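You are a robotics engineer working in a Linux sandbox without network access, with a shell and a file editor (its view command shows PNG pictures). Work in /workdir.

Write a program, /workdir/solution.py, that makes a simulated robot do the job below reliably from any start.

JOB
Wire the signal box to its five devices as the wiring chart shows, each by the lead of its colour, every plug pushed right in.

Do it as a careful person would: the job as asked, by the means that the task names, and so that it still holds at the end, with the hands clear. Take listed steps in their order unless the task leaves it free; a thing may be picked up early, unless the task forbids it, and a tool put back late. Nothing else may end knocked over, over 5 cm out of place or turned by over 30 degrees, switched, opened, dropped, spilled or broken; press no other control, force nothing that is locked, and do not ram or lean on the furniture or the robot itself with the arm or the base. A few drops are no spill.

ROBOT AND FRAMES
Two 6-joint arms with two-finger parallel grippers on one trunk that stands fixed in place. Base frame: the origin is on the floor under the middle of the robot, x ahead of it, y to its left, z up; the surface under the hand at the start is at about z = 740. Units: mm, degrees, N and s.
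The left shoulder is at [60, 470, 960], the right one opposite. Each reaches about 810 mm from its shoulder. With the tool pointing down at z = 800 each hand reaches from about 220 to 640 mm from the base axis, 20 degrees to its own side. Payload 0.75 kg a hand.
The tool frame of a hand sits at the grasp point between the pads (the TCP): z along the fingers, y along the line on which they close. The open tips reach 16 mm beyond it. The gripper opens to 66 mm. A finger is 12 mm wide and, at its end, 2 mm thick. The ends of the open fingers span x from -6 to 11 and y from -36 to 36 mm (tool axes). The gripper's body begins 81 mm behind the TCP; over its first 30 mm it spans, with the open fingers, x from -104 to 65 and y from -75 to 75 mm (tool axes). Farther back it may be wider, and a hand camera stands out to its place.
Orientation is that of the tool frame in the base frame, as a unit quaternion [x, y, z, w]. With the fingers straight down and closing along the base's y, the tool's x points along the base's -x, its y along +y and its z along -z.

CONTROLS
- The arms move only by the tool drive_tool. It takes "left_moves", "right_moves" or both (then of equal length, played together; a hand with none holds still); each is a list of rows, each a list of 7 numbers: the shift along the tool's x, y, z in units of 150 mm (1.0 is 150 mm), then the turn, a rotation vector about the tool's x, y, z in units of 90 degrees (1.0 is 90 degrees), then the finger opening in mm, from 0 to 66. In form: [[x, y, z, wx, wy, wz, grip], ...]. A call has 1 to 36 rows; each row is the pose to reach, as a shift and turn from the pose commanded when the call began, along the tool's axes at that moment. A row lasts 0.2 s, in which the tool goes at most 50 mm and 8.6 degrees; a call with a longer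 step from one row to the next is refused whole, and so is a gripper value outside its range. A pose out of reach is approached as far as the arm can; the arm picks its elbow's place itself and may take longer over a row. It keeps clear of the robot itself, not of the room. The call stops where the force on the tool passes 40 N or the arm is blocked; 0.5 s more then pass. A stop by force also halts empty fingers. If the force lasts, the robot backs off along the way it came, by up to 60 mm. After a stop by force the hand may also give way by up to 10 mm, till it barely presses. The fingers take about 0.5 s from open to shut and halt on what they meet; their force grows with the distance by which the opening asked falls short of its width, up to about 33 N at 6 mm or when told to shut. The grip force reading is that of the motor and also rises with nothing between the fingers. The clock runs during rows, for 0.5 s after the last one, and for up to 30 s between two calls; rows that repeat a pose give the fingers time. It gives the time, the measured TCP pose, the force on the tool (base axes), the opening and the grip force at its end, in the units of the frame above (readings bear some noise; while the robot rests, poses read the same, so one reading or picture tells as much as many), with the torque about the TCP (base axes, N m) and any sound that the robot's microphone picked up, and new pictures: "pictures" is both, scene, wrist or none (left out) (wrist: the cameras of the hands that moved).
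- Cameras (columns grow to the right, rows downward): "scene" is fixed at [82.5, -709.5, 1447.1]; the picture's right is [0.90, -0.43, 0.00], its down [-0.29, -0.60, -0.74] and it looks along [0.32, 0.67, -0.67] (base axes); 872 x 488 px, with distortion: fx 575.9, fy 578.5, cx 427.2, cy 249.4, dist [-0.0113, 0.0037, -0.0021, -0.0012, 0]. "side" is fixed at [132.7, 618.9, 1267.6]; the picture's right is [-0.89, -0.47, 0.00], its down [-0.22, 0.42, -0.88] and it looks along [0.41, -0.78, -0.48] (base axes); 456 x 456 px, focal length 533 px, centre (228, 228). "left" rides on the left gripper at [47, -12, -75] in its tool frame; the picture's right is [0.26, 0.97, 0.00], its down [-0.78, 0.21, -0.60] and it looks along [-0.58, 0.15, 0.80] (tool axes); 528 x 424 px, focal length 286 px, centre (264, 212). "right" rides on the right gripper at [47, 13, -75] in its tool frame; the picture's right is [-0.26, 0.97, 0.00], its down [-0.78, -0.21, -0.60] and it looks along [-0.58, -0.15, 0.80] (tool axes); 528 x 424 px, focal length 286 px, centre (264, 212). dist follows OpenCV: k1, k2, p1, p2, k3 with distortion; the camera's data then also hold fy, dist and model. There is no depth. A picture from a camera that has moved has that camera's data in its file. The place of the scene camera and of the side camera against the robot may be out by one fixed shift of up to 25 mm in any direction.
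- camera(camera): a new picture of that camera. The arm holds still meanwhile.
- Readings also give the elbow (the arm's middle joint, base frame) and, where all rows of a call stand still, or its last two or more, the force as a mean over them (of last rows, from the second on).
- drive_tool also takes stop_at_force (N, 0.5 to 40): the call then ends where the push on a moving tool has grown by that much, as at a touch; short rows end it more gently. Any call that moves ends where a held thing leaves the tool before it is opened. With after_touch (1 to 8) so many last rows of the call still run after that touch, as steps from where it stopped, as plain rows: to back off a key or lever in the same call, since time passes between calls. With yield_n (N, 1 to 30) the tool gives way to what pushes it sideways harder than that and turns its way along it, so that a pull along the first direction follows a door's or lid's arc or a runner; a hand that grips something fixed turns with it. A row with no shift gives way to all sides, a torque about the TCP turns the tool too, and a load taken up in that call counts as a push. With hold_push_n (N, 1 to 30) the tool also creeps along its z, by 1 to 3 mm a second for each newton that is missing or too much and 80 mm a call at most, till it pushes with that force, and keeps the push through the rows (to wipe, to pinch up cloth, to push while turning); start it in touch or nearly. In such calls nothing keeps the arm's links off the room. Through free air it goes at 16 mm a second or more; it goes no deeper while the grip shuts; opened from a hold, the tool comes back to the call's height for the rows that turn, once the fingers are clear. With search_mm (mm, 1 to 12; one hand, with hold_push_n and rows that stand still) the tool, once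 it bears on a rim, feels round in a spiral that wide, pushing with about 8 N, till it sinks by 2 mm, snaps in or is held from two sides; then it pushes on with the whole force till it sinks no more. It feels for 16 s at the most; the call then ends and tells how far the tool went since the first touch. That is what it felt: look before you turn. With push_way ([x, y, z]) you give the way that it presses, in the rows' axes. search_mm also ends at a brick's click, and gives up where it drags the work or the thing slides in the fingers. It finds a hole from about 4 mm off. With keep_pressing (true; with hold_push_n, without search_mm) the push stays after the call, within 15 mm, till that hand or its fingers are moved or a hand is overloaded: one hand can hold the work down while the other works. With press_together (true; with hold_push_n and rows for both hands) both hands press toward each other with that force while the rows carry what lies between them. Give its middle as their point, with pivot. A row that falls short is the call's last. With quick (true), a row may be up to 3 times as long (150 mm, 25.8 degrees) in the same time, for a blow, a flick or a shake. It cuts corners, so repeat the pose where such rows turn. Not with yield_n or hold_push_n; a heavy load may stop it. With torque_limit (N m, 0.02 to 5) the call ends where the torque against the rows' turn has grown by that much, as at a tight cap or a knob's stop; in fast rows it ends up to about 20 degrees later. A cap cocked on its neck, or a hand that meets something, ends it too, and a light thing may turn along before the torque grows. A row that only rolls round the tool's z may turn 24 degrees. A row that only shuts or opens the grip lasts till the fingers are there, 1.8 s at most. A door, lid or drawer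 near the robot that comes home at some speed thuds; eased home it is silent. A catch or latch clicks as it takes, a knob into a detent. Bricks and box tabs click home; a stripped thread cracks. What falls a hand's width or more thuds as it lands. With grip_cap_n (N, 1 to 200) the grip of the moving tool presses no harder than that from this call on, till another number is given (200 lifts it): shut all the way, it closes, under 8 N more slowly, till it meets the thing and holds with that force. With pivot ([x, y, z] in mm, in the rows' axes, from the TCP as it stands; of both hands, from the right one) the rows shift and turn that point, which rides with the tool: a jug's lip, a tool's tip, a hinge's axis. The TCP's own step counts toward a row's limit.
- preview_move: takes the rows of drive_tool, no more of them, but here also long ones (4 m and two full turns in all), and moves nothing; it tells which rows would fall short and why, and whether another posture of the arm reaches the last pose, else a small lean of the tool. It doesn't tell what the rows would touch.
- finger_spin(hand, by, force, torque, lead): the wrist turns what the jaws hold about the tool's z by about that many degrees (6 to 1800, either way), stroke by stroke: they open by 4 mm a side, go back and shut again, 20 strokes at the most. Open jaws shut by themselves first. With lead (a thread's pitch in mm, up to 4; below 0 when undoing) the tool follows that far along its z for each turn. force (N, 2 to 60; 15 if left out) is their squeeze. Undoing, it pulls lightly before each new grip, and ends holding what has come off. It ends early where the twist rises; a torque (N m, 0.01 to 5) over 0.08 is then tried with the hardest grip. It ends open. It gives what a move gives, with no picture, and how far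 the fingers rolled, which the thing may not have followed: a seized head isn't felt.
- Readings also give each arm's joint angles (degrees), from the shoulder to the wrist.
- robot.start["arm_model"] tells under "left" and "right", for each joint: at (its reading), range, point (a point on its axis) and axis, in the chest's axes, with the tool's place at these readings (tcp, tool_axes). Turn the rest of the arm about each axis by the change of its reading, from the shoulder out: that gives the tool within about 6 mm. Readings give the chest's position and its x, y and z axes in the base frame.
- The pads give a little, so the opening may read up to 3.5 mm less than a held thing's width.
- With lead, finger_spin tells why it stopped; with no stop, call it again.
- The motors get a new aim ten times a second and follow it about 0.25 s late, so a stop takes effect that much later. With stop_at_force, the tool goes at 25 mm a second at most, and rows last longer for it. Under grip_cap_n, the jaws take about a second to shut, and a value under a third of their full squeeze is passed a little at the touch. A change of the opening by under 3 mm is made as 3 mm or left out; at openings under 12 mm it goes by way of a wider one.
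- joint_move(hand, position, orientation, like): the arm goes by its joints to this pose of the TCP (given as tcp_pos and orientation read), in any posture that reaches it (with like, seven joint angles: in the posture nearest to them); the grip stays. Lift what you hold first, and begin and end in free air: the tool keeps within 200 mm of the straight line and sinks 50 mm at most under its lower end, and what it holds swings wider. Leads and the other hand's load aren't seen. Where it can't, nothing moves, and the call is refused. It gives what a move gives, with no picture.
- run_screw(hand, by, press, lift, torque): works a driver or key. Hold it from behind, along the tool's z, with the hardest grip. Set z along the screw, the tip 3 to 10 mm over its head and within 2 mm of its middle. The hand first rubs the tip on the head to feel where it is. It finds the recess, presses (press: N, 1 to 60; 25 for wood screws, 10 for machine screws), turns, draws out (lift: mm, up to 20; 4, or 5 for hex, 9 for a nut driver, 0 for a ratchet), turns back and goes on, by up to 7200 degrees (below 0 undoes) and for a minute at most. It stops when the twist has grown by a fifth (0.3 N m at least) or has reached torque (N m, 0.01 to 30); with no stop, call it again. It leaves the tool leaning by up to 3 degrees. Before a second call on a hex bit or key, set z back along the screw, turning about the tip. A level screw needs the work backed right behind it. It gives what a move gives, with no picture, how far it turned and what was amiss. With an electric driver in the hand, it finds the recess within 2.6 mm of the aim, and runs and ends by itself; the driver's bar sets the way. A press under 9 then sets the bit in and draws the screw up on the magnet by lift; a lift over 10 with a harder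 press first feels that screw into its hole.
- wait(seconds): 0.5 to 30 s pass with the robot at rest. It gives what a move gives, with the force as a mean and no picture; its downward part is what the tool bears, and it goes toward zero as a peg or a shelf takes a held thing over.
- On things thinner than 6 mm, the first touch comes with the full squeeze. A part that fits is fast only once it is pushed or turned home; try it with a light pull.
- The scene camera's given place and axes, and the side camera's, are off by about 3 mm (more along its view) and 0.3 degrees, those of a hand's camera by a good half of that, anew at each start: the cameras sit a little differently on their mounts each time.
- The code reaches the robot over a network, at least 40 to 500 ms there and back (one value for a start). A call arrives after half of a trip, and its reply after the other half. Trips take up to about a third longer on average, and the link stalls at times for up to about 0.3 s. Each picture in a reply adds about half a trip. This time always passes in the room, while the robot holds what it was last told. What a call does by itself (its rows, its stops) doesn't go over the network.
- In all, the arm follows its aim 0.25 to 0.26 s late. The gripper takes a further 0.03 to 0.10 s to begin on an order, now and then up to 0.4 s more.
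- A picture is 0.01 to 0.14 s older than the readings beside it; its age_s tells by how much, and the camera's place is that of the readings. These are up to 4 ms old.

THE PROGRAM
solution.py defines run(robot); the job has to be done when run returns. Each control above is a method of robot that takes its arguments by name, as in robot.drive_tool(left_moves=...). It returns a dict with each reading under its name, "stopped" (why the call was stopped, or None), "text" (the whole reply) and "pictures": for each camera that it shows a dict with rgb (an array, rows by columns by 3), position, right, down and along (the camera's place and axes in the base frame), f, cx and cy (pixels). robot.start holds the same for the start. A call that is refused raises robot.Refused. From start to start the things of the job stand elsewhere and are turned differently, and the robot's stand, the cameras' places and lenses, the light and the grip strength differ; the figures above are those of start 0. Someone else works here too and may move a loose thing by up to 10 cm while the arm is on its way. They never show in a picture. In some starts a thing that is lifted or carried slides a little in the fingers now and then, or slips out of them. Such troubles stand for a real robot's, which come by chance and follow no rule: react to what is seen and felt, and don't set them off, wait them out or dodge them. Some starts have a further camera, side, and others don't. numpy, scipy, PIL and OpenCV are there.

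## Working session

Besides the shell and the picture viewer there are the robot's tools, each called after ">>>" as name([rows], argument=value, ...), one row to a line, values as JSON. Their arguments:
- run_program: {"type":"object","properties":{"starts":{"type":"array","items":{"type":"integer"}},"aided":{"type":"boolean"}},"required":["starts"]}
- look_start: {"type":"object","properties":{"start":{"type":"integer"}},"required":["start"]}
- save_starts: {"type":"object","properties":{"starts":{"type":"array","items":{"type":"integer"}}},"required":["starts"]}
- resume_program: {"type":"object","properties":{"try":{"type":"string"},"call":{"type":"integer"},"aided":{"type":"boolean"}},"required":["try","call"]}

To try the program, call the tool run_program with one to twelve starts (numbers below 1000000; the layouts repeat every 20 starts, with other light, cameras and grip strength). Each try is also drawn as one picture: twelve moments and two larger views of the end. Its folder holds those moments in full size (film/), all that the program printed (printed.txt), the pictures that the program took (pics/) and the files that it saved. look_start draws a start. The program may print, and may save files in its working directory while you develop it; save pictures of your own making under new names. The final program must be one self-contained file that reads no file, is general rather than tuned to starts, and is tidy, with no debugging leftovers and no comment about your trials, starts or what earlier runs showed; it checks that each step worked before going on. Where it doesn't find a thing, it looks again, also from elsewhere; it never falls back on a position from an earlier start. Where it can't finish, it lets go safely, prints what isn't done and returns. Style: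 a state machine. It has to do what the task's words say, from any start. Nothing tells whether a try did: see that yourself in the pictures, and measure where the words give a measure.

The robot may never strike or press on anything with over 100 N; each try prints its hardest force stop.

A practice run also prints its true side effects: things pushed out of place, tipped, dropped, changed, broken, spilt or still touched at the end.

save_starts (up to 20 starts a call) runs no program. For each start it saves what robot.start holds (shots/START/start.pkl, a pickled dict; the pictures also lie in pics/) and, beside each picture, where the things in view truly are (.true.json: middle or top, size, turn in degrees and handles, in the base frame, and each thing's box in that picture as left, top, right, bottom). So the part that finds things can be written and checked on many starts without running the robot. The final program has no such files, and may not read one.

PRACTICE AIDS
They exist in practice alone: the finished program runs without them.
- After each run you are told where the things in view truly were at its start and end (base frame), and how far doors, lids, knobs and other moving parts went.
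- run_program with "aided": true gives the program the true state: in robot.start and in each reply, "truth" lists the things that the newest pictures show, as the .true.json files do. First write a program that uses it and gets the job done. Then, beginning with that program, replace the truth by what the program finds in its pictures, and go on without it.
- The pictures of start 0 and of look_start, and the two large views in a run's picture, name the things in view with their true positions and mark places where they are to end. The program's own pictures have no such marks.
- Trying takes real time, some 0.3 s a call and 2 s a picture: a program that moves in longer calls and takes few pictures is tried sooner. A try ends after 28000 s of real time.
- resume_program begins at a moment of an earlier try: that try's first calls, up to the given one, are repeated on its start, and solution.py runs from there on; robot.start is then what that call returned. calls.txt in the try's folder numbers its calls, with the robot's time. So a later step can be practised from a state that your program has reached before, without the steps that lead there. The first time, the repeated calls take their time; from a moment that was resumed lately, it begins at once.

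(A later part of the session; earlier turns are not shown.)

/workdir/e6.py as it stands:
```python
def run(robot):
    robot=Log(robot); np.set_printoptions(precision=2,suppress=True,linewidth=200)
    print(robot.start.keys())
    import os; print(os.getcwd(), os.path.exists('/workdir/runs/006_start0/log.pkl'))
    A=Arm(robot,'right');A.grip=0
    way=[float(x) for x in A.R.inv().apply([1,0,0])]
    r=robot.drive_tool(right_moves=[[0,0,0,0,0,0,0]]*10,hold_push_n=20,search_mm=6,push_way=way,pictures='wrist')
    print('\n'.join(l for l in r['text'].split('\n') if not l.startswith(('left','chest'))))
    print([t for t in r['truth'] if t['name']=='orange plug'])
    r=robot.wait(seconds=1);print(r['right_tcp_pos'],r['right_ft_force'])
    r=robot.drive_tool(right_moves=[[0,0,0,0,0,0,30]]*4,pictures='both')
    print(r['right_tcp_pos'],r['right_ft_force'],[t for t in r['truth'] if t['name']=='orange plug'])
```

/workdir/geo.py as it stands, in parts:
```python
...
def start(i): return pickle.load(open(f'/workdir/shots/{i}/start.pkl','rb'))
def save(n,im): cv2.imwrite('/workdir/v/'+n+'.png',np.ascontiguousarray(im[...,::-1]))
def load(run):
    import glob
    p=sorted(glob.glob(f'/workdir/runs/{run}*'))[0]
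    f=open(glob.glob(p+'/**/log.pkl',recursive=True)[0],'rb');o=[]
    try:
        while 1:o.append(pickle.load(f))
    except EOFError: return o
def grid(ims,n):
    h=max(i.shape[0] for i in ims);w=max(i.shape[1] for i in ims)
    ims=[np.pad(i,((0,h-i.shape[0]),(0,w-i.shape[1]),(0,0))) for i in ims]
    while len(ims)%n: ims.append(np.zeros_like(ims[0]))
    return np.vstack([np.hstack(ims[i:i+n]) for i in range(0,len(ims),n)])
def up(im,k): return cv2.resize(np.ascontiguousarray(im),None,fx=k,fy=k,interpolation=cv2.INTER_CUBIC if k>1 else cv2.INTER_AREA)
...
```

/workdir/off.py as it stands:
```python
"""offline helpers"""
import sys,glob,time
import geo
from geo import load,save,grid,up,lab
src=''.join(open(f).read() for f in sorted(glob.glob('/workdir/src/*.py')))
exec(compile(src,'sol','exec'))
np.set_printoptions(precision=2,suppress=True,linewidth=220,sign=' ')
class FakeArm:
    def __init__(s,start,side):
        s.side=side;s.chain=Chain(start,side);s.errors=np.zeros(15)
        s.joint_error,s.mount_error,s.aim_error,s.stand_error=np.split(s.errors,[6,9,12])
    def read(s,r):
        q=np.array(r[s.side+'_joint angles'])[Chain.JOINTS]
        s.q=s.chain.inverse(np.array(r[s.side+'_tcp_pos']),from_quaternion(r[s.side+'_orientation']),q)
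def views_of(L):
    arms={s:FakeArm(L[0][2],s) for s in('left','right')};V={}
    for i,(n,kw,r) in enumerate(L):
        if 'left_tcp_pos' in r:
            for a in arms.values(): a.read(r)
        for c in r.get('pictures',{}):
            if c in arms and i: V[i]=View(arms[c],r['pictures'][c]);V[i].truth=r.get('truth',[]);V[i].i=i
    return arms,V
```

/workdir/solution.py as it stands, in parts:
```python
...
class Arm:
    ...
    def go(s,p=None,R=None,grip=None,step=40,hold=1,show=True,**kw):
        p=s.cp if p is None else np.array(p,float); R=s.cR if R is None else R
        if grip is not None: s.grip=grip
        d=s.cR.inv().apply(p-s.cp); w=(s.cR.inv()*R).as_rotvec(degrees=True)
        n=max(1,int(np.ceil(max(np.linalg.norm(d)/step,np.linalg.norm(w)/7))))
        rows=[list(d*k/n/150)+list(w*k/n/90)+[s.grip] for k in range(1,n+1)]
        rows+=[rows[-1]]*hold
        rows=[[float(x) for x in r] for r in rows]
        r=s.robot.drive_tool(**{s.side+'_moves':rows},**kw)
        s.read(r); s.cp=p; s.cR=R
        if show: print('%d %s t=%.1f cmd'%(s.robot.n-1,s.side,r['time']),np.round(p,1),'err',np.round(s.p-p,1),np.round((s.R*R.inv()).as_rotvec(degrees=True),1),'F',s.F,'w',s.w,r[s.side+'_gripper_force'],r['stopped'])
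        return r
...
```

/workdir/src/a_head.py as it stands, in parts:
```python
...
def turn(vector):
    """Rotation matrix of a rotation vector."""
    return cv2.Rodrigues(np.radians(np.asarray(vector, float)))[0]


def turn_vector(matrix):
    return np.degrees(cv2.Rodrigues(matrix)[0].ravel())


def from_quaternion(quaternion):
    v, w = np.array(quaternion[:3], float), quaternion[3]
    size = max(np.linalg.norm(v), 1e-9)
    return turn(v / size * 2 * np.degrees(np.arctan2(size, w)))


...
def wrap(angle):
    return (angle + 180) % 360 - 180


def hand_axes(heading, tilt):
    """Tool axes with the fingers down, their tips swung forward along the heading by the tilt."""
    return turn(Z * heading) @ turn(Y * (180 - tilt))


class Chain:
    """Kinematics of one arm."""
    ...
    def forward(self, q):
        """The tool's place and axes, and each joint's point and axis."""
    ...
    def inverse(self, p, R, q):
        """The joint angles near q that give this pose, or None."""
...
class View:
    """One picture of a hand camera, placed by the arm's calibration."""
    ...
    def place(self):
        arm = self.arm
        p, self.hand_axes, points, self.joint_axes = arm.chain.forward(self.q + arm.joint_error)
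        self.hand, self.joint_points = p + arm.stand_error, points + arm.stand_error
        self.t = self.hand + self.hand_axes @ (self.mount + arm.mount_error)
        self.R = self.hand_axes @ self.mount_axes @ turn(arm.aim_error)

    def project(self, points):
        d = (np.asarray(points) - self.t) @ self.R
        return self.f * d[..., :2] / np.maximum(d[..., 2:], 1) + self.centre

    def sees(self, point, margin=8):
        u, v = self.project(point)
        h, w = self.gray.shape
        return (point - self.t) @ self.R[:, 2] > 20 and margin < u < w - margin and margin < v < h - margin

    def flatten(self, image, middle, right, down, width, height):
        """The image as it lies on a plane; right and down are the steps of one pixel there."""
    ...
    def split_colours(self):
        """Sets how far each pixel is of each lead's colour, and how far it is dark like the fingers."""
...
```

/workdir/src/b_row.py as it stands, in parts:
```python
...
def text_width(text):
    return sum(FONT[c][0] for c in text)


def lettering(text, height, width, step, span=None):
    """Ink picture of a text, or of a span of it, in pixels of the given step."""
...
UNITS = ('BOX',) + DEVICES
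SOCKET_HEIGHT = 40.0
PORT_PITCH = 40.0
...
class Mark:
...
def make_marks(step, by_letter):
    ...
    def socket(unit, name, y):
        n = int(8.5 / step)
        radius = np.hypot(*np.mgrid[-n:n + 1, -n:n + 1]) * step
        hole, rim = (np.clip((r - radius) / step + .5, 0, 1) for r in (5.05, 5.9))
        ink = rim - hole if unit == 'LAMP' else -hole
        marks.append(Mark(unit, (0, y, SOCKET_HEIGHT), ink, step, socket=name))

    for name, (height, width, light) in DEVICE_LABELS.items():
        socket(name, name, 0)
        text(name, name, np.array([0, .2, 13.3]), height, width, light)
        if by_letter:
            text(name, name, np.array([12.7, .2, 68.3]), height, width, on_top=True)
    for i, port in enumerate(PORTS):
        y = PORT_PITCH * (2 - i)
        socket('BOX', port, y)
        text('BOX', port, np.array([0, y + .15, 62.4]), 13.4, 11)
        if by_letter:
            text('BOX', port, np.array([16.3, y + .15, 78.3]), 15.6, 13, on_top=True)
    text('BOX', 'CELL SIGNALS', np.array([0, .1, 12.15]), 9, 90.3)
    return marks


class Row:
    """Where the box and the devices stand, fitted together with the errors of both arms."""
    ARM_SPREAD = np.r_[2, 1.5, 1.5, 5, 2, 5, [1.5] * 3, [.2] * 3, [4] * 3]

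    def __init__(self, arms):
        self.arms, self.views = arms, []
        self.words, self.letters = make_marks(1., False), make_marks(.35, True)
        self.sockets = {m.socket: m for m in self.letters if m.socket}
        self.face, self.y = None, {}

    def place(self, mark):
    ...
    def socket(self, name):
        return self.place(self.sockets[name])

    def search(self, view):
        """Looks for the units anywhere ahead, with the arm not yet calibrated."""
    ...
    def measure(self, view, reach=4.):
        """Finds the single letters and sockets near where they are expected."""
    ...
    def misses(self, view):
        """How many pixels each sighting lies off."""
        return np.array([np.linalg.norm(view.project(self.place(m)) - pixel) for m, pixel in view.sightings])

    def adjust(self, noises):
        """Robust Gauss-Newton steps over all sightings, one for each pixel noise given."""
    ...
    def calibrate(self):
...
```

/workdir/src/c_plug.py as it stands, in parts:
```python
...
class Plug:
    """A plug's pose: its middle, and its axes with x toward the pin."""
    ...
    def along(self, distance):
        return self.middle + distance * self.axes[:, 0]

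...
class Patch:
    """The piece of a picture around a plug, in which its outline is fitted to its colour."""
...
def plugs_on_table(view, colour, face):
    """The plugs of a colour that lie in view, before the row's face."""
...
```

View /workdir/v/z.png

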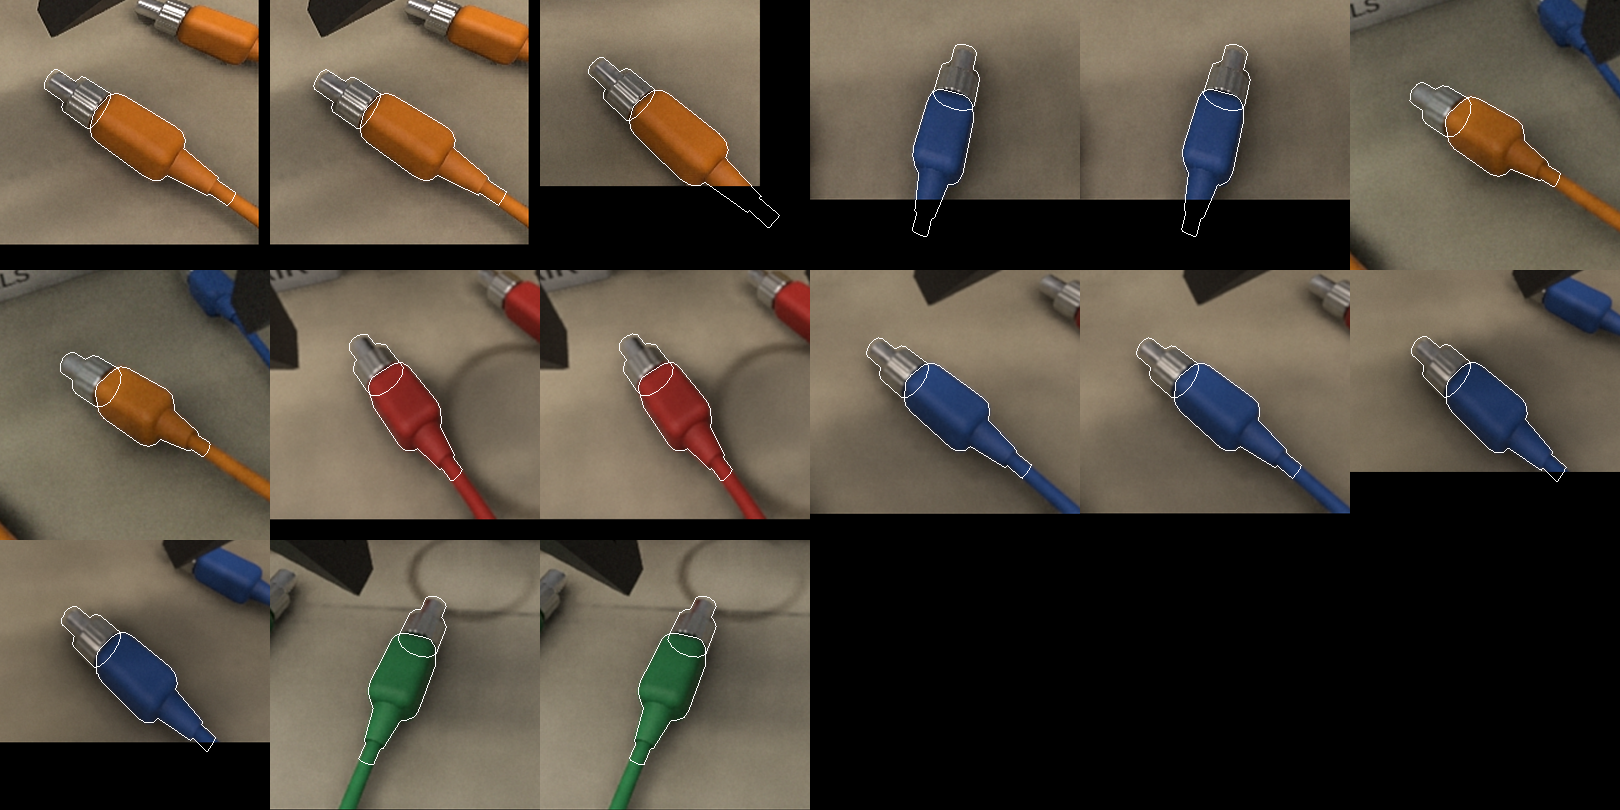

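```bash
cd /workdir; python3 - <<'E'
import numpy as np
np.set_printoptions(precision=2,suppress=True,linewidth=200,sign=' ')
E=np.load('/tmp/E.npy');print(len(E))
good=(E[:,3]>.7)&(E[:,4]<.12)
ok=(np.hypot(E[:,0],E[:,1])<12)&(abs(E[:,2])<20)
print('good&ok',(good&ok).sum(),'good&bad',(good&~ok).sum(),'notgood&ok',(~good&ok).sum(),'rest',(~good&~ok).sum())
print(E[good&~ok]);print(E[~good&ok][:25]);print(E[~good&~ok][:25])
for s in(0,3,9,16):
  for l in(0,1):
    k=good&ok&(E[:,9]==s)&(E[:,11]==l);e=E[k]
    A=np.zeros((2*len(e),3));A[:len(e),0]=1;A[len(e):,1]=1;A[:,2]=np.r_[e[:,6]/-e[:,8],e[:,7]/-e[:,8]]
    x,*_=np.linalg.lstsq(A,np.r_[e[:,0],e[:,1]],rcond=None)
    print(s,l,len(e),'mean',e[:,:3].mean(0),'sd',e[:,:3].std(0),'dx dy dz',x,'res',np.std(A@x-np.r_[e[:,0],e[:,1]]).round(2),'own',e[:,3:6].mean(0))
E
```

```text
476
good&ok 404 good&bad 1 notgood&ok 50 rest 21
[[  79.87  286.25  -63.47    0.98    0.02    0.7   239.7   -10.65 -116.01    3.     35.      1.  ]]
[[   2.19   -0.38    0.84    0.68    0.02    0.    124.71  105.22 -259.71    0.      2.      0.  ]
 [   1.15   -0.14   -0.44    0.39    0.01    0.     91.67  -22.55 -259.71    0.      2.      0.  ]
 [   1.7    -0.4     2.38    0.29    0.01    0.     65.13    8.46 -223.8     0.      8.      0.  ]
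 [   1.26   -0.07   -7.65    0.26    0.01    0.     37.7   -50.2  -223.8     0.      8.      0.  ]
 [   1.38    1.47   -1.73    0.58    0.01    0.     23.93 -110.74 -140.85    0.     10.      0.  ]
 [   2.27   -0.45    7.06    0.33    0.01    0.     94.07  124.47 -217.93    0.     12.      0.  ]
 [   1.97    0.76    1.96    0.51    0.01    0.     70.15  -20.61 -213.78    0.     20.      0.  ]
 [   1.26    0.78   -2.87    0.28    0.01    0.     38.28  -63.33 -131.8     0.     22.      0.  ]
 [   1.97    1.04   -1.15    0.62    0.02    0.    126.12 -117.29 -162.75    0.     31.      1.  ]
 [   2.38    0.47   -0.11    0.65    0.02    0.    103.83 -145.21 -181.79    0.     33.      1.  ]
 [   1.24   -0.85    0.97    0.66    0.13    0.04  129.09  100.62 -143.22    0.     35.      1.  ]
 [   0.65   -1.99   -1.33    0.67    0.03    0.    134.6   130.17 -125.8     0.     39.      1.  ]
 [   1.22   -0.73    0.37    0.51    0.09    0.04  130.17   65.43 -125.8     0.     39.      1.  ]
 [   0.71   -1.75    1.77    0.68    0.03    0.    134.66  130.41 -125.8     0.     39.      1.  ]
 [   2.      0.7    -0.14    0.6     0.01    0.    116.49  -86.31 -162.4     0.     41.      1.  ]
 [ -10.18    1.58   -0.88    0.8     0.19    0.04   92.97 -156.6  -142.52    3.      6.      0.  ]
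 [ -10.11    1.52   -0.74    0.8     0.19    0.04   93.03 -156.66 -142.52    3.      6.      0.  ]
 [  -9.86   -0.65    0.4     0.73    0.2     0.04  129.29   20.16 -142.52    3.      6.      0.  ]
 [  -5.67   -0.01    2.99    0.51    0.01    0.     73.48   23.16 -108.62    3.     12.      0.  ]
 [  -6.26   -1.78    0.53    0.61    0.01    0.     93.67  131.74 -170.3     3.     16.      0.  ]
 [  -5.8    -0.19   -9.89    0.65    0.03    0.    159.13 -248.67 -170.3     3.     16.      0.  ]
 [  -5.83    0.04   -9.29    0.64    0.03    0.    159.11 -248.44 -170.3     3.     16.      0.  ]
 [  -7.74   -1.53    0.2     0.49    0.23    0.04  139.29   54.69 -117.2     3.     26.      0.  ]
 [  -6.18   -0.38    0.09    0.7     0.02    0.     90.96   13.01 -217.97    3.     28.      0.  ]
 [  -4.97   -0.34   -1.78    0.39    0.01    0.     96.18  -21.5  -180.23    3.     33.      1.  ]]
[[ -15.34   -8.13 -107.2     0.41    0.04    0.02  119.93  159.59 -141.61    3.      4.      0.  ]
 [ -14.31   -6.28  -99.56    0.57    0.05    0.    101.84   77.53 -142.52    3.      6.      0.  ]
 [ -39.79    1.28  111.23    0.24    0.75    0.05  100.2  -224.21 -135.04    3.     10.      0.  ]
 [  -6.79   -7.62  -76.5     0.33    0.03    0.     70.33  -51.07 -212.11    3.     18.      0.  ]
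 [  61.92  542.5  -120.45    0.75    0.25    0.51  204.75   69.6  -116.01    3.     35.      1.  ]
 [  50.98  289.92  -57.45    0.73    0.27    0.55  210.81   -6.98 -116.01    3.     35.      1.  ]
 [  50.62  323.25   78.15    0.77    0.23    0.45  210.45   26.35 -116.01    3.     35.      1.  ]
 [  -7.24   -7.7   -86.99    0.27    0.01    0.     81.88 -167.05 -213.15    3.     37.      1.  ]
 [   2.48   -7.58  -33.28    0.48    0.04    0.     87.73 -132.01 -106.99    3.     43.      1.  ]
 [  -4.88    2.18   82.71    0.32    0.02    0.     54.89 -122.58 -171.79    9.     18.      0.  ]
 [   2.53   -0.11  -20.63    0.69    0.05    0.    121.75 -152.28 -102.18    9.     20.      0.  ]
 [  -7.15   -9.1   -87.78    0.37    0.04    0.02   32.61  -56.06 -171.25   16.     12.      0.  ]
 [  -7.62   -3.53  -72.1     0.52    0.13    0.01   25.33 -109.56 -128.68   16.     14.      0.  ]
 [  -5.45    5.02   28.8     0.5     0.06    0.     40.15  -62.95 -162.61   16.     18.      0.  ]
 [ 132.73  461.01  -33.16    0.69    0.31    0.49  212.44   26.76 -115.85   16.     33.      1.  ]
 [ 134.61  450.58  -28.4     0.73    0.27    0.41  214.31   16.34 -115.85   16.     33.      1.  ]
 [ 156.83  222.17  -84.31    0.74    0.26    0.43  212.53  -74.07 -115.85   16.     33.      1.  ]
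 [ 158.54  268.91   46.61    0.75    0.25    0.4   214.24  -27.34 -115.85   16.     33.      1.  ]
 [ 158.81  269.23   45.75    0.75    0.25    0.39  214.52  -27.01 -115.85   16.     33.      1.  ]
 [ -12.44    4.81   85.12    0.41    0.04    0.     95.55 -190.76 -204.22   16.     37.      1.  ]
 [ -12.57    7.97   84.75    0.32    0.02    0.     30.4  -108.44 -144.14   16.     41.      1.  ]]
0 0 76 mean [ 0.96  0.68  0.02] sd [ 0.42  1.1   0.51] dx dy dz [ 1.92  0.02 -1.67] res 0.44 own [ 0.95  0.02  0.03]
0 1 36 mean [ 0.83 -0.3   0.26] sd [ 0.54  0.95  0.57] dx dy dz [ 2.15 -0.02 -1.63] res 0.36 own [ 0.91  0.07  0.03]
3 0 85 mean [-6.78  0.36 -0.22] sd [ 0.54  0.99  0.43] dx dy dz [-5.42 -0.33 -1.69] res 0.46 own [ 0.96  0.03  0.04]
3 1 41 mean [-6.15 -0.65  0.55] sd [ 0.44  0.85  0.61] dx dy dz [-4.95 -0.16 -1.41] res 0.36 own [ 0.91  0.04  0.03]
9 0 52 mean [ 2.25  0.35 -0.07] sd [ 0.45  0.82  0.56] dx dy dz [ 3.26  0.02 -1.54] res 0.43 own [ 0.95  0.04  0.03]
9 1 44 mean [ 2.07 -0.08  0.39] sd [ 0.4   1.2   0.47] dx dy dz [ 3.58 -0.43 -2.1 ] res 0.3 own [ 0.95  0.04  0.04]
16 0 48 mean [-4.97  2.1   0.4 ] sd [ 0.42  0.72  0.71] dx dy dz [-4.22  1.92 -1.19] res 0.3 own [ 0.96  0.02  0.04]
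16 1 22 mean [-4.94  2.13  0.2 ] sd [ 0.62  0.63  0.68] dx dy dz [-3.41  1.73 -1.86] res 0.32 own [ 0.94  0.02  0.04]
```

```bash
cd /workdir; sed -i 's/SOCKET_HEIGHT = 40.0/SOCKET_HEIGHT = 42.0/; s/\[0, .2, 13.3\]/[0, .2, 15.3]/; s/\[12.7, .2, 68.3\]/[12.7, .2, 70.3]/; s/y + .15, 62.4/y + .15, 64.4/; s/y + .15, 78.3/y + .15, 80.3/; s/\[0, .1, 12.15\]/[0, .1, 14.15]/; s/\[1.5\] \* 3, \[.2\] \* 3, \[4\] \* 3/[2] * 3, [.2] * 3, [4] * 3/' src/b_row.py; python3 - <<'E'
from off import *
S=geo.start(0)
C={s:Chain(S,s) for s in('left','right')}
for tilt in(15,20,25,30):
    print('tilt',tilt)
    for s,ys in(('right',(-40,-120,-200,-290,-365,-440)),('left',(60,150))):
        for y in ys:
            q=C[s].inverse(np.array([519,y,791.]),hand_axes(0,tilt),C[s].at);q2=C[s].inverse(np.array([400,y,757.]),hand_axes(0,tilt),C[s].at);q3=C[s].inverse(np.array([440,y,850.]),hand_axes(0,tilt),C[s].at)
            print('  ',s,y,q.round(0),q2.round(0),q3.round(0))
E
python3 - <<'E'
import sys;sys.path.insert(0,'/workdir')
from geo import *
L=load('006_start0');im=L[18][2]['pictures']['scene']['rgb'];a=up(im[60:400,330:760],2.4)
ims=[a]
for i in (0,2,4,8):
    P=start(i)['pictures']
    if 'side' in P: ims.append(up(P['side']['rgb'],1.5));break
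save('z',grid(ims,2))
E
```

```text
tilt 15
   right -40 [ 47.  65.  35. -11.  70.  49.] [ 56.  49.  74. -16.  50.  66.] [ 53.  45.  62. -13.  64.  57.]
   right -120 [ 41.  49.  66. -12.  54.  47.] [ 51.  39.  94. -19.  39.  64.] [ 47.  33.  84. -14.  53.  54.]
   right -200 [ 34.  40.  83. -12.  44.  41.] [ 43.  32. 110. -21.  29.  61.] [ 39.  24. 100. -13.  45.  48.]
   right -290 [ 24.  34.  96. -10.  37.  31.] [ 32.  25. 123. -23.  20.  53.] [ 29.  16. 113. -11.  38.  37.]
   right -365 [ 14.  30. 103.  -7.  32.  20.] [ 20.  22. 130. -21.  14.  39.] [ 18.  12. 120.  -8.  35.  24.]
   right -440 [  4.  29. 106.  -2.  30.   6.] [  6.  20. 134.  -8.  11.  14.] [  5.  10. 123.  -2.  33.   7.]
   left 60 [ 45.  59.  46. -12.  65.  49.] [ 55.  46.  80. -17.  47.  66.] [ 51.  41.  68. -13.  61.  57.]
   left 150 [ 38.  45.  73. -12.  50.  45.] [ 48.  36. 101. -20.  35.  63.] [ 44.  29.  91. -14.  50.  52.]
tilt 20
   right -40 [ 48.  61.  44. -17.  63.  54.] [ 58.  48.  77. -23.  47.  73.] [ 54.  43.  66. -19.  60.  62.]
   right -120 [ 42.  47.  71. -18.  48.  52.] [ 52.  38.  97. -28.  35.  74.] [ 48.  31.  88. -20.  49.  60.]
   right -200 [ 35.  39.  88. -18.  38.  47.] [ 45.  31. 113. -34.  26.  74.] [ 41.  23. 104. -20.  40.  55.]
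   right -290 [ 25.  32. 101. -17.  30.  38.] [ 34.  25. 126. -42.  16.  73.] [ 30.  15. 116. -18.  33.  44.]
   right -365 [ 15.  29. 107. -12.  25.  25.] [ 21.  22. 134. -50.   9.  69.] [ 19.  10. 123. -13.  28.  29.]
   right -440 [  4.  27. 110.  -4.  23.   8.] [  6.  20. 137. -38.   3.  44.] [  6.   8. 127.  -4.  25.   9.]
   left 60 [ 46.  56.  53. -17.  58.  54.] [ 56.  45.  83. -24.  43.  73.] [ 53.  40.  73. -19.  57.  62.]
   left 150 [ 39.  44.  78. -18.  44.  51.] [ 50.  35. 103. -30.  32.  74.] [ 46.  28.  94. -20.  45.  58.]
tilt 25
   right -40 [ 49.  58.  51. -22.  56.  59.] [ 59.  47.  80. -31.  44.  80.] [ 55.  42.  70. -25.  56.  67.]
   right -120 [ 43.  46.  76. -25.  43.  59.] [ 54.  38. 100. -39.  33.  85.] [ 50.  30.  91. -27.  45.  67.]
   right -200 [ 36.  37.  92. -27.  33.  56.] [ 47.  31. 115. -49.  24.  90.] [ 42.  22. 107. -29.  36.  64.]
   right -290 [ 26.  31. 105. -27.  24.  48.] [ 35.  25. 129. -69.  15. 101.] [ 31.  14. 120. -28.  28.  54.]
   right -365 [ 16.  28. 111. -21.  18.  35.] [  22.   22.  137. -100.    9.  121.] [ 20.   9. 127. -22.  22.  39.]
   right -440 [  5.  26. 114.  -8.  15.  11.] [   7.   20.  141. -153.    6.  159.] [  6.   7. 131.  -8.  18.  13.]
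   left 60 [ 48.  54.  58. -23.  52.  59.] [ 58.  45.  85. -33.  41.  82.] [ 54.  39.  76. -25.  53.  68.]
   left 150 [ 40.  42.  82. -26.  39.  58.] [ 51.  35. 106. -42.  29.  87.] [ 47.  27.  98. -28.  41.  66.]
tilt 30
   right -40 [ 50.  56.  56. -29.  51.  65.] [ 61.  47.  82. -40.  42.  89.] [ 57.  41.  74. -32.  52.  74.]
   right -120 [ 44.  45.  79. -34.  39.  68.] [ 56.  38. 102. -50.  32.  97.] [ 51.  30.  94. -36.  42.  75.]
   right -200 [ 37.  37.  95. -39.  29.  68.] [ 48.  31. 118. -66.  24. 108.] [ 44.  21. 110. -39.  33.  74.]
   right -290 [ 27.  30. 108. -43.  19.  65.] [ 37.  25. 131. -95.  17. 128.] [ 33.  13. 123. -42.  24.  69.]
   right -365 [ 16.  27. 115. -42.  12.  55.] [  24.   22.  140. -130.   15.  151.] [ 21.   8. 131. -39.  16.  55.]
   right -440 [  5.  25. 118. -20.   7.  24.] [   7.   21.  144. -166.   15.  173.] [  6.   6. 134. -17.  11.  22.]
   left 60 [ 49.  53.  63. -30.  48.  66.] [ 60.  45.  88. -42.  40.  91.] [ 56.  38.  80. -33.  50.  74.]
   left 150 [ 42.  41.  86. -36.  35.  68.] [ 53.  35. 108. -55.  29. 101.] [ 49.  26. 101. -37.  38.  75.]
```

View /workdir/v/z.png

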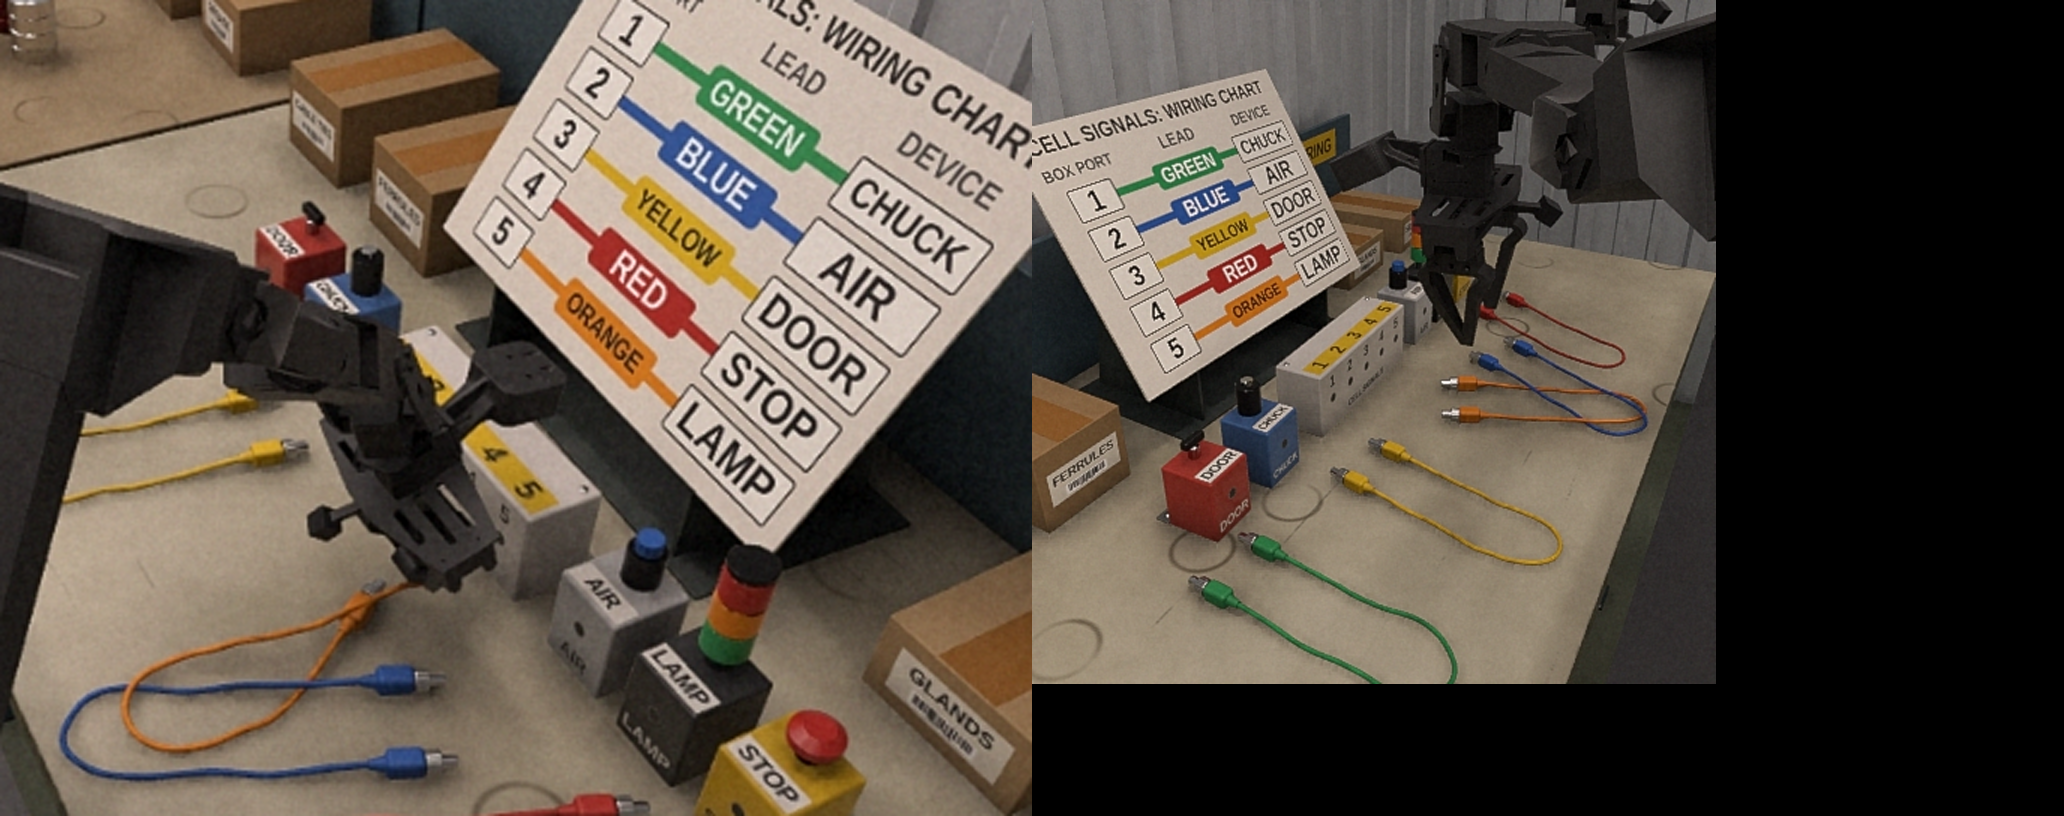

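```bash
cd /workdir; python3 t5.py > /dev/null; cat > t7.py <<'E'
from off import *
import pickle
run='005_start16'
L=load(run);arms,V=views_of(L);e,face,ys=pickle.load(open(f'/tmp/{run}.cal','rb'))
for s in arms: arms[s].errors[:]=e[s]
ims=[]
for i in (8,11,33):
    v=V[i];v.place();im=up(v.rgb,2)
    for n,y in ys.items():
        if n=='BOX':continue
        for x,col in((37,(255,255,255)),):
          for z in range(810,911,10):
            P=np.array([face+x,y,z])
            if v.sees(P):
                q=v.project(P)*2+.5;cv2.circle(im,tuple(int(a) for a in q),2,(255,0,255) if z%50==0 else col,-1)
    ims.append(im[::-1,::-1][:600,200:900])
save('z',grid(ims,3))
E
python3 t7.py
```

```text
(no output)
```

View /workdir/v/z.png

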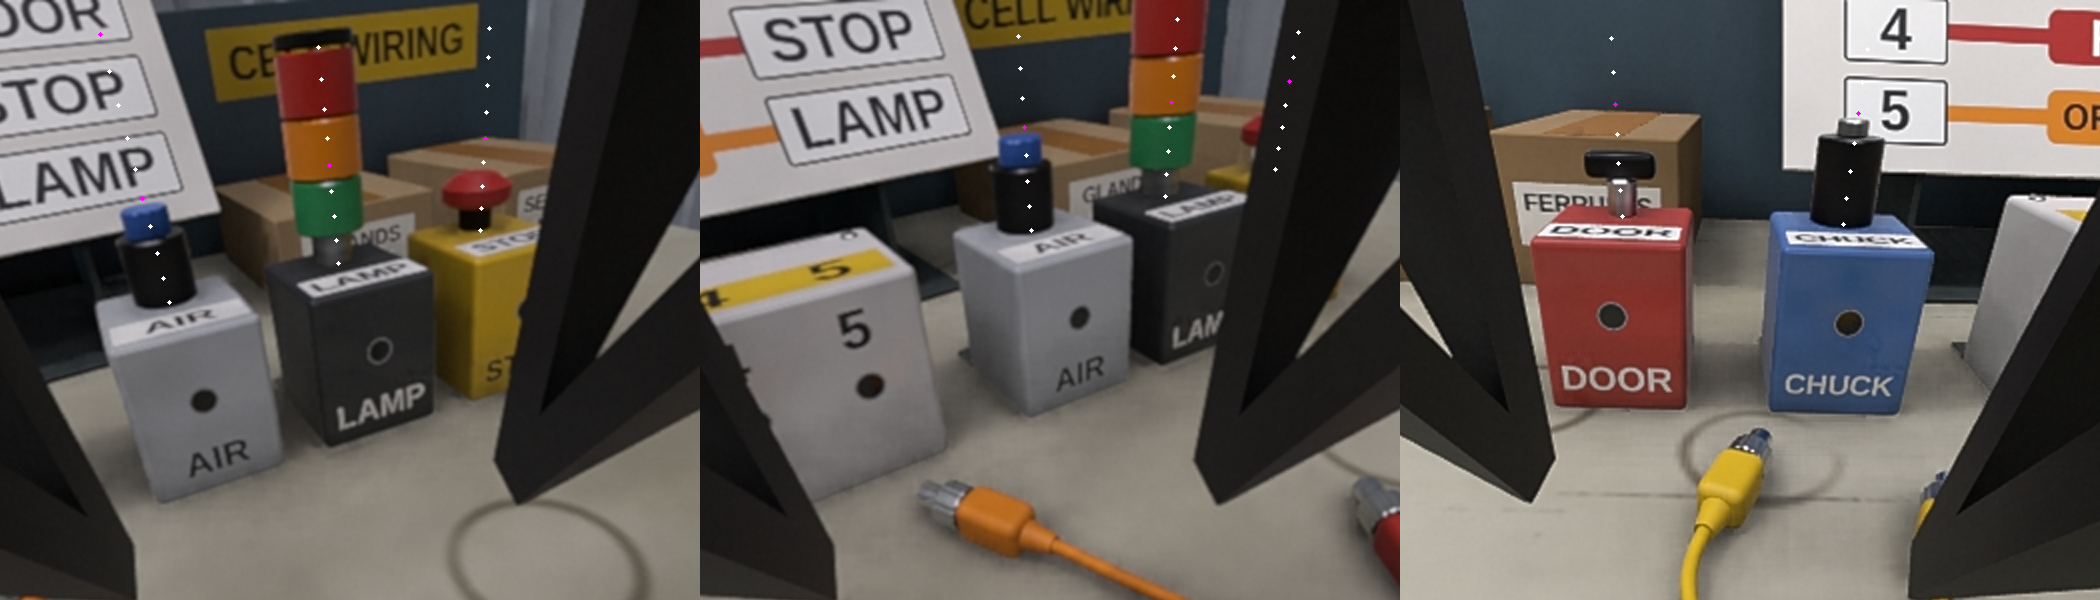

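```bash
cd /workdir/src; cat > d_chart.py <<'E'
# ------------------------------------------------------------------ the chart

def read_chart(view, face, votes):
    """Reads what stands at the two ends of each coloured line; keeps the best match of each pair in votes."""
    middle = np.array([face + 210, view.t[1], TABLE + 160])
    down = turn(Y * 30) @ -Z
    gray = view.flatten(view.gray, middle, -Y, down, 900, 500)
    for colour in HUES:
        tint = view.flatten(view.tint[colour], middle, -Y, down, 900, 500)
        count, labels, boxes, _ = cv2.connectedComponentsWithStats(np.uint8(tint > .4))
        for label in (k for k in range(1, count) if boxes[k, 2] > 110 and boxes[k, 3] < .5 * boxes[k, 2]):
            rows, columns = np.nonzero(labels == label)
            slope = np.degrees(np.arctan(np.polyfit(columns, rows, 1)[0]))
            for names, end, middle_at, width in ((PORTS, columns.min(), -25, 44), (DEVICES, columns.max(), 58, 150)):
                at = float(end), float(rows[np.abs(columns - end) < 6].mean())
                M = cv2.getRotationMatrix2D(at, slope, 1)
                M[:, 2] += np.array([width / 2 - middle_at, 24]) - at
                field = cv2.warpAffine(gray, M, (width, 48))
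                for name in names:
                    votes[colour, name] = max(votes.get((colour, name), 0), text_match(field, name))


def text_match(field, text):
    best = 0
    for height in np.geomspace(15, 30, 11):
        for stretch in (.92, 1, 1.08):
            ink = cv2.GaussianBlur(lettering(text, height, stretch * height / CAP * text_width(text), 1.), (0, 0), 1)
            if ink.shape[1] < field.shape[1]:
                best = max(best, cv2.matchTemplate(field, -ink, cv2.TM_CCOEFF_NORMED).max())
    return best


def wiring_from(votes):
    """Each colour's port and device, or None while the chart is not read beyond doubt."""
    wiring = {colour: [] for colour in HUES}
    for names in (PORTS, DEVICES):
        table = np.array([[votes.get((colour, name), 0) for name in names] for colour in HUES])
        rows, columns = linear_sum_assignment(-table)
        if table[rows, columns].min() < .7 or (table.argmax(1) != columns).any():
            return None
        for colour, column in zip(HUES, columns):
            wiring[colour].append(names[column])
    return wiring


E
cat > e_arm.py <<'E'
# ------------------------------------------------------------------ the arms

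class Trouble(Exception):
    """A step did not work."""


class Arm:
    """One arm, moved by its true pose. Each joint is led by the slack that its friction takes up."""

    def __init__(self, robot, side):
        self.robot, self.side, self.chain = robot, side, Chain(robot.start, side)
        self.errors = np.zeros(15)
        self.joint_error, self.mount_error, self.aim_error, self.stand_error = np.split(self.errors, [6, 9, 12])
        self.slack = np.array([.18, 1.1, .5, 0, .35, 0])
        self.opening = 66.
        self.read(robot.start)
        self.order = self.q.copy()

    def read(self, reply):
        side = self.side
        angles = np.array(reply[side + '_joint angles'])[Chain.JOINTS]
        q = self.chain.inverse(np.array(reply[side + '_tcp_pos']), from_quaternion(reply[side + '_orientation']), angles)
        self.q = angles if q is None or np.abs(q - angles).max() > 3 else q
        self.force, self.width = np.array(reply[side + '_ft_force']), reply[side + '_gripper_width']
        self.reply = reply

    def pose(self):
        p, R = self.chain.forward(self.q + self.joint_error)[:2]
        return p + self.stand_error, R

    def joints_for(self, p, R, near):
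        q = self.chain.inverse(p - self.stand_error, R, near + self.joint_error)
        return None if q is None else q - self.joint_error

    def reaches(self, p, R):
        """Whether it has this pose with elbow and wrist well bent."""
        wrist = p - 200 * R[:, 2] - self.chain.points[1]
        if np.linalg.norm(wrist) > 606:
            return False
        waist = np.degrees(np.arctan2(wrist[1], wrist[0])) * self.chain.axes[0, 2]
        q = self.joints_for(p, R, np.array([waist, 30, 90, 0, 50, wrap(waist - np.degrees(np.arctan2(-R[0, 1], R[1, 1])))]))
        return (q is not None and q[2] > 33 and q[4] > 10 and abs(q[3]) < 80
                and (q > self.chain.range[:, 0] + 4).all() and (q < self.chain.range[:, 1] - 4).all())

    def drive(self, poses, picture=False, **options):
        """Plays poses, given as they are read; returns a view if a picture is asked for."""
        p0, R0 = self.chain.forward(self.order)[:2]
        rows = [np.r_[R0.T @ (p - p0) / 150, turn_vector(R0.T @ R) / 90, self.opening].tolist() for p, R in poses]
        options[self.side + '_moves'] = rows
        self.read(self.robot.drive_tool(pictures='wrist' if picture else 'none', **options))
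        return View(self, self.reply['pictures'][self.side]) if picture else None

    def stay(self, rows=1, **options):
        return self.drive([self.chain.forward(self.order)[:2]] * rows, **options)

    def grip(self, opening, rows=3):
        self.opening = float(opening)
        self.stay(rows)

    def move(self, p, R, step=35., picture=False):
        """Goes straight to a true pose."""
        before, goal = self.q, self.joints_for(p, R, self.q)
        if goal is None:
            raise Trouble('a place is out of reach')
        way, old_lead = goal - before, self.order - before
        lead = np.where(np.abs(way) > .04, self.slack * np.sign(way), old_lead)
        (p1, R1), (p2, R2) = self.chain.forward(before + lead)[:2], self.chain.forward(goal + lead)[:2]
        spin = turn_vector(R2 @ R1.T)
        n = int(min(32, max(np.linalg.norm(p2 - p1) / step, np.linalg.norm(spin) / 7))) + 1
        shares = np.r_[np.linspace(0, 1, n + 1), [1] * (1 + picture)]
        view = self.drive([(p1 + s * (p2 - p1), turn(s * spin) @ R1) for s in shares], picture)
        if self.reply['stopped']:
            self.order = self.q.copy()
            raise Trouble('the arm was stopped: %s' % self.reply['stopped'])
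        went = (self.q - before) * np.sign(way) > .1
        self.order = self.q + np.where(went, lead, np.clip(goal + lead - self.q, -self.slack, self.slack))
        return view

    def settle(self, p, R, within=1., tries=4):
        """Moves until the hand is close to the pose; tells whether it is."""
        for attempt in range(tries + 1):
            at, axes = self.pose()
            if np.linalg.norm(at - p) < within and np.linalg.norm(turn_vector(R @ axes.T)) < 1:
                return True
            if attempt < tries:
                self.move(p, R, step=15.)
        return False

    def lean(self, shift):
        """Shifts the order without regard to friction, to press on something."""
        p, R = self.chain.forward(self.order)[:2]
        self.drive([(p + shift, R)] * 2)
        order = self.chain.inverse(p + shift, R, self.order)
        self.order = self.q.copy() if self.reply['stopped'] or order is None else order

    def heard(self, sound):
        return any(line.startswith('heard') and sound in line for line in self.reply['text'].split('\n'))


E
cd ..; cat > x1.py <<'E'
def P(*a): print(*a)
def run(robot):
    robot=Log(robot); np.set_printoptions(precision=1,suppress=True,linewidth=200,sign=' ')
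    Lf,Rt=Arm(robot,'left'),Arm(robot,'right');row=Row([Lf,Rt]);seen=[];views=[]
    home={'left':[330,330,1000.],'right':[330,-420,1000.]}
    park=lambda a:a.move(np.array(home[a.side]),hand_axes(0,10))
    park(Lf)
    for a,poses in((Rt,[(400,-420,900,0,10),(400,-270,930,15,5),(400,-130,890,10,15),(370,-130,1000,10,20)]),(Lf,[(400,200,900,0,10),(400,60,930,-15,5),(430,110,860,-5,20)])):
        for x,y,z,h,t in poses:
            v=a.move(np.array([x,y,z],float),hand_axes(h,t),picture=True);row.search(v);v.split_colours();views.append(v)
            P(robot.n-1,len(v.sightings),sorted({m.unit for m,_ in v.sightings}))
        park(a)
    row.calibrate();P(row.face,row.y,Lf.errors,Rt.errors,[len(v.sightings) for v in views])
    votes={}
    for v in views[2:4]: read_chart(v,row.face,votes)
    P(wiring_from(votes))
    def truth(a,c,near):
        T=[t for t in a.reply.get('truth',[]) if t['name']==c+' plug']
        if T:
            t=min(T,key=lambda t:np.linalg.norm(np.array(t['centre'])-near));return np.array(t['centre'])+[row.face-545,0,0],wrap(t['yaw']+90),t['tilt']
    def good(v,c): return [p for p in plugs_on_table(v,c,row.face) if p.own>.7 and p.bare<.2 and p.spill<.15]
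    def settle(a,p,R,within,tries=4):
        o=[]
        for i in range(tries+1):
            e=a.pose()[0]-p;o.append(e)
            if a.settle(p,R,within,0) or i==tries:break
            a.move(p,R,step=15.)
        P('   settle',robot.n-1,*o,'F',a.force)
    for a,c,s,pick,mode in((Rt,'red','STOP',min,0),(Rt,'blue','AIR',min,1),(Lf,'green','CHUCK',min,0),(Rt,'orange','5',min,1),(Rt,'red','4',max,2),(Rt,'orange','LAMP',max,2)):
      try:
        cand=[p for v in views for p in good(v,c)]
        plug=pick(cand,key=lambda p:p.middle[1]);tilt=24 if c=='orange' else 20
        def hand(plug):
            R=hand_axes(plug.heading,tilt);p=plug.along(-13);p[2]=TABLE+17;return p,R
        if not a.reaches(*hand(plug)): tilt=13
        P('==',c,s,plug.middle,round(plug.heading),tilt,a.reaches(*hand(plug)))
        p,R=hand(plug);a.opening=66.
        v=a.move(p-R[:,2]*85,R,picture=True);row.measure(v);row.adjust((1,.5));v.split_colours()
        plug=min(good(v,c),key=lambda q:np.linalg.norm(q.middle-plug.middle));P('  close',robot.n-1,plug.middle,round(plug.heading,1),truth(a,c,plug.middle))
        p,R=hand(plug);a.opening=28.
        settle(a,p-R[:,2]*24,R,1.)
        for dz in(4,1,-1,-3):
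            a.move(p+Z*dz,R,step=10.);P('   down',dz,a.pose()[0]-p,a.force)
        a.grip(0,4);P('   width',a.width,a.reply[a.side+'_gripper_force'],a.pose()[0]-p)
        at,Ra=a.pose();mid=plug.middle+Ra[:,1]*((at-plug.middle)@Ra[:,1])
        held=Plug(c,Ra.T@(mid-at),Ra.T@turn(Z*np.degrees(np.arctan2(-Ra[0,1],Ra[1,1]))))
        a.move(p-R[:,2]*75,R)
        def aim(tip):
            R=held.axes.T;return tip-R@held.along(PLUG_TIP),R
        S=row.socket(s)
        a.move(*aim(S+[-35,0,40]));a.move(*aim(S+[-18,0,0]))
        v=a.stay(picture=True);row.measure(v);P('   marks',len(v.sightings),row.misses(v));row.adjust((1,.5));v.split_colours()
        g=Plug(c,v.hand+v.hand_axes@held.middle,v.hand_axes@held.axes);pa=Patch(v,g);f=pa.fit(g,(3,1,3,0,4,1))
        P('   held',robot.n-1,g.middle,f.middle,turn_vector(f.axes),np.array(pa.shares(f))*100,truth(a,c,f.middle))
        held=Plug(c,v.hand_axes.T@(f.middle-v.hand),v.hand_axes.T@f.axes);S=row.socket(s)
        def tip():
            at,Ra=a.pose();return at+Ra@held.along(PLUG_TIP)-S
        settle(a,*aim(S+[-4,0,0]),.6,5)
        def rep(n): P('   ',n,robot.n-1,'t',a.reply['time'],tip(),a.force,a.reply['stopped'],a.heard('snap'),[l for l in a.reply['text'].split('\n') if not l.startswith(('left','right','chest','time','heard'))])
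        snap=False
        if mode<2:
            way=(a.pose()[1].T@X).tolist()
            a.stay(10,hold_push_n=26,push_way=way,**({'search_mm':5} if mode else {}));a.order=a.q.copy();rep('push');snap=a.heard('snap')
        else:
            a.move(*aim(S+[4,0,0]),step=3.);rep('in')
        for k in range(10):
            if snap or a.force[0]<-30:break
            a.lean(X*2.5);rep('lean');snap=a.heard('snap')
        at,Ra=a.pose()
        a.lean(a.chain.forward(a.q)[0]-a.chain.forward(a.order)[0]);rep('relax')
        a.grip(28);a.move(at-Ra[:,2]*70,Ra);a.opening=66.
        v=a.move(at-Ra[:,2]*75-X*20,Ra,picture=True);row.measure(v);row.adjust((1,.5));P('   end',robot.n-1,truth(a,c,S),S)
        if a is Lf or s=='AIR': park(a)
      except (Trouble,ValueError) as e:
        P('TROUBLE',e);a.grip(40);a.move(a.pose()[0]+Z*60,a.pose()[1]);park(a)
    park(Rt)
E
cat > log.py <<'E'
import pickle
class Log:
    def __init__(s,robot):
        s.r=robot; s.start=robot.start; s.Refused=robot.Refused; s.n=0; s.f=open('log.pkl','wb'); s._w('start',{},robot.start)
    def _w(s,name,kw,r):
        pickle.dump((name,kw,r),s.f); s.f.flush(); s.n+=1
    def __getattr__(s,name):
        def call(**kw):
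            r=getattr(s.r,name)(**kw); s._w(name,kw,r); return r
        return call
E
cat src/*.py log.py x1.py > solution.py; python3 -c "
from off import *
S=geo.start(0);L=load('005_start16')
class R: start=L[0][2]
a=Arm(R,'right');print(a.reaches(np.array([519,-40,791.]),hand_axes(0,20)),a.reaches(np.array([400,-440,757.]),hand_axes(0,20)),a.reaches(np.array([400,-440,757.]),hand_axes(0,12)),a.reaches(np.array([400,-240,757.]),hand_axes(80,12)),a.chain.axes[0])
a=Arm(R,'left');print(a.reaches(np.array([519,60,791.]),hand_axes(0,20)),a.chain.axes[0],a.chain.axes[5],a.q)
"
```

```text
True False True True [ 0.  0.  1.]
True [ 0.  0. -1.] [ 0.01 -0.01  1.  ] [  63.46   36.11   40.63    0.04  104.06   63.31]
```

```bash
cd /workdir; python3 - <<'E'
s=open('src/e_arm.py').read()
old=s[s.index("        waist = np.degrees(np.arctan2(wrist[1]"):s.index("        return (q is not None and q[2] > 33")]
new='''        waist, heading = np.degrees([np.arctan2(wrist[1], wrist[0]), np.arctan2(-R[0, 1], R[1, 1])]) * self.chain.axes[0, 2]
        q = self.joints_for(p, R, np.array([waist, 30, 90, 0, 50, waist - heading]))
'''
open('src/e_arm.py','w').write(s.replace(old,new))
E
cat src/*.py log.py x1.py > solution.py
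```

```text
(no output)
```

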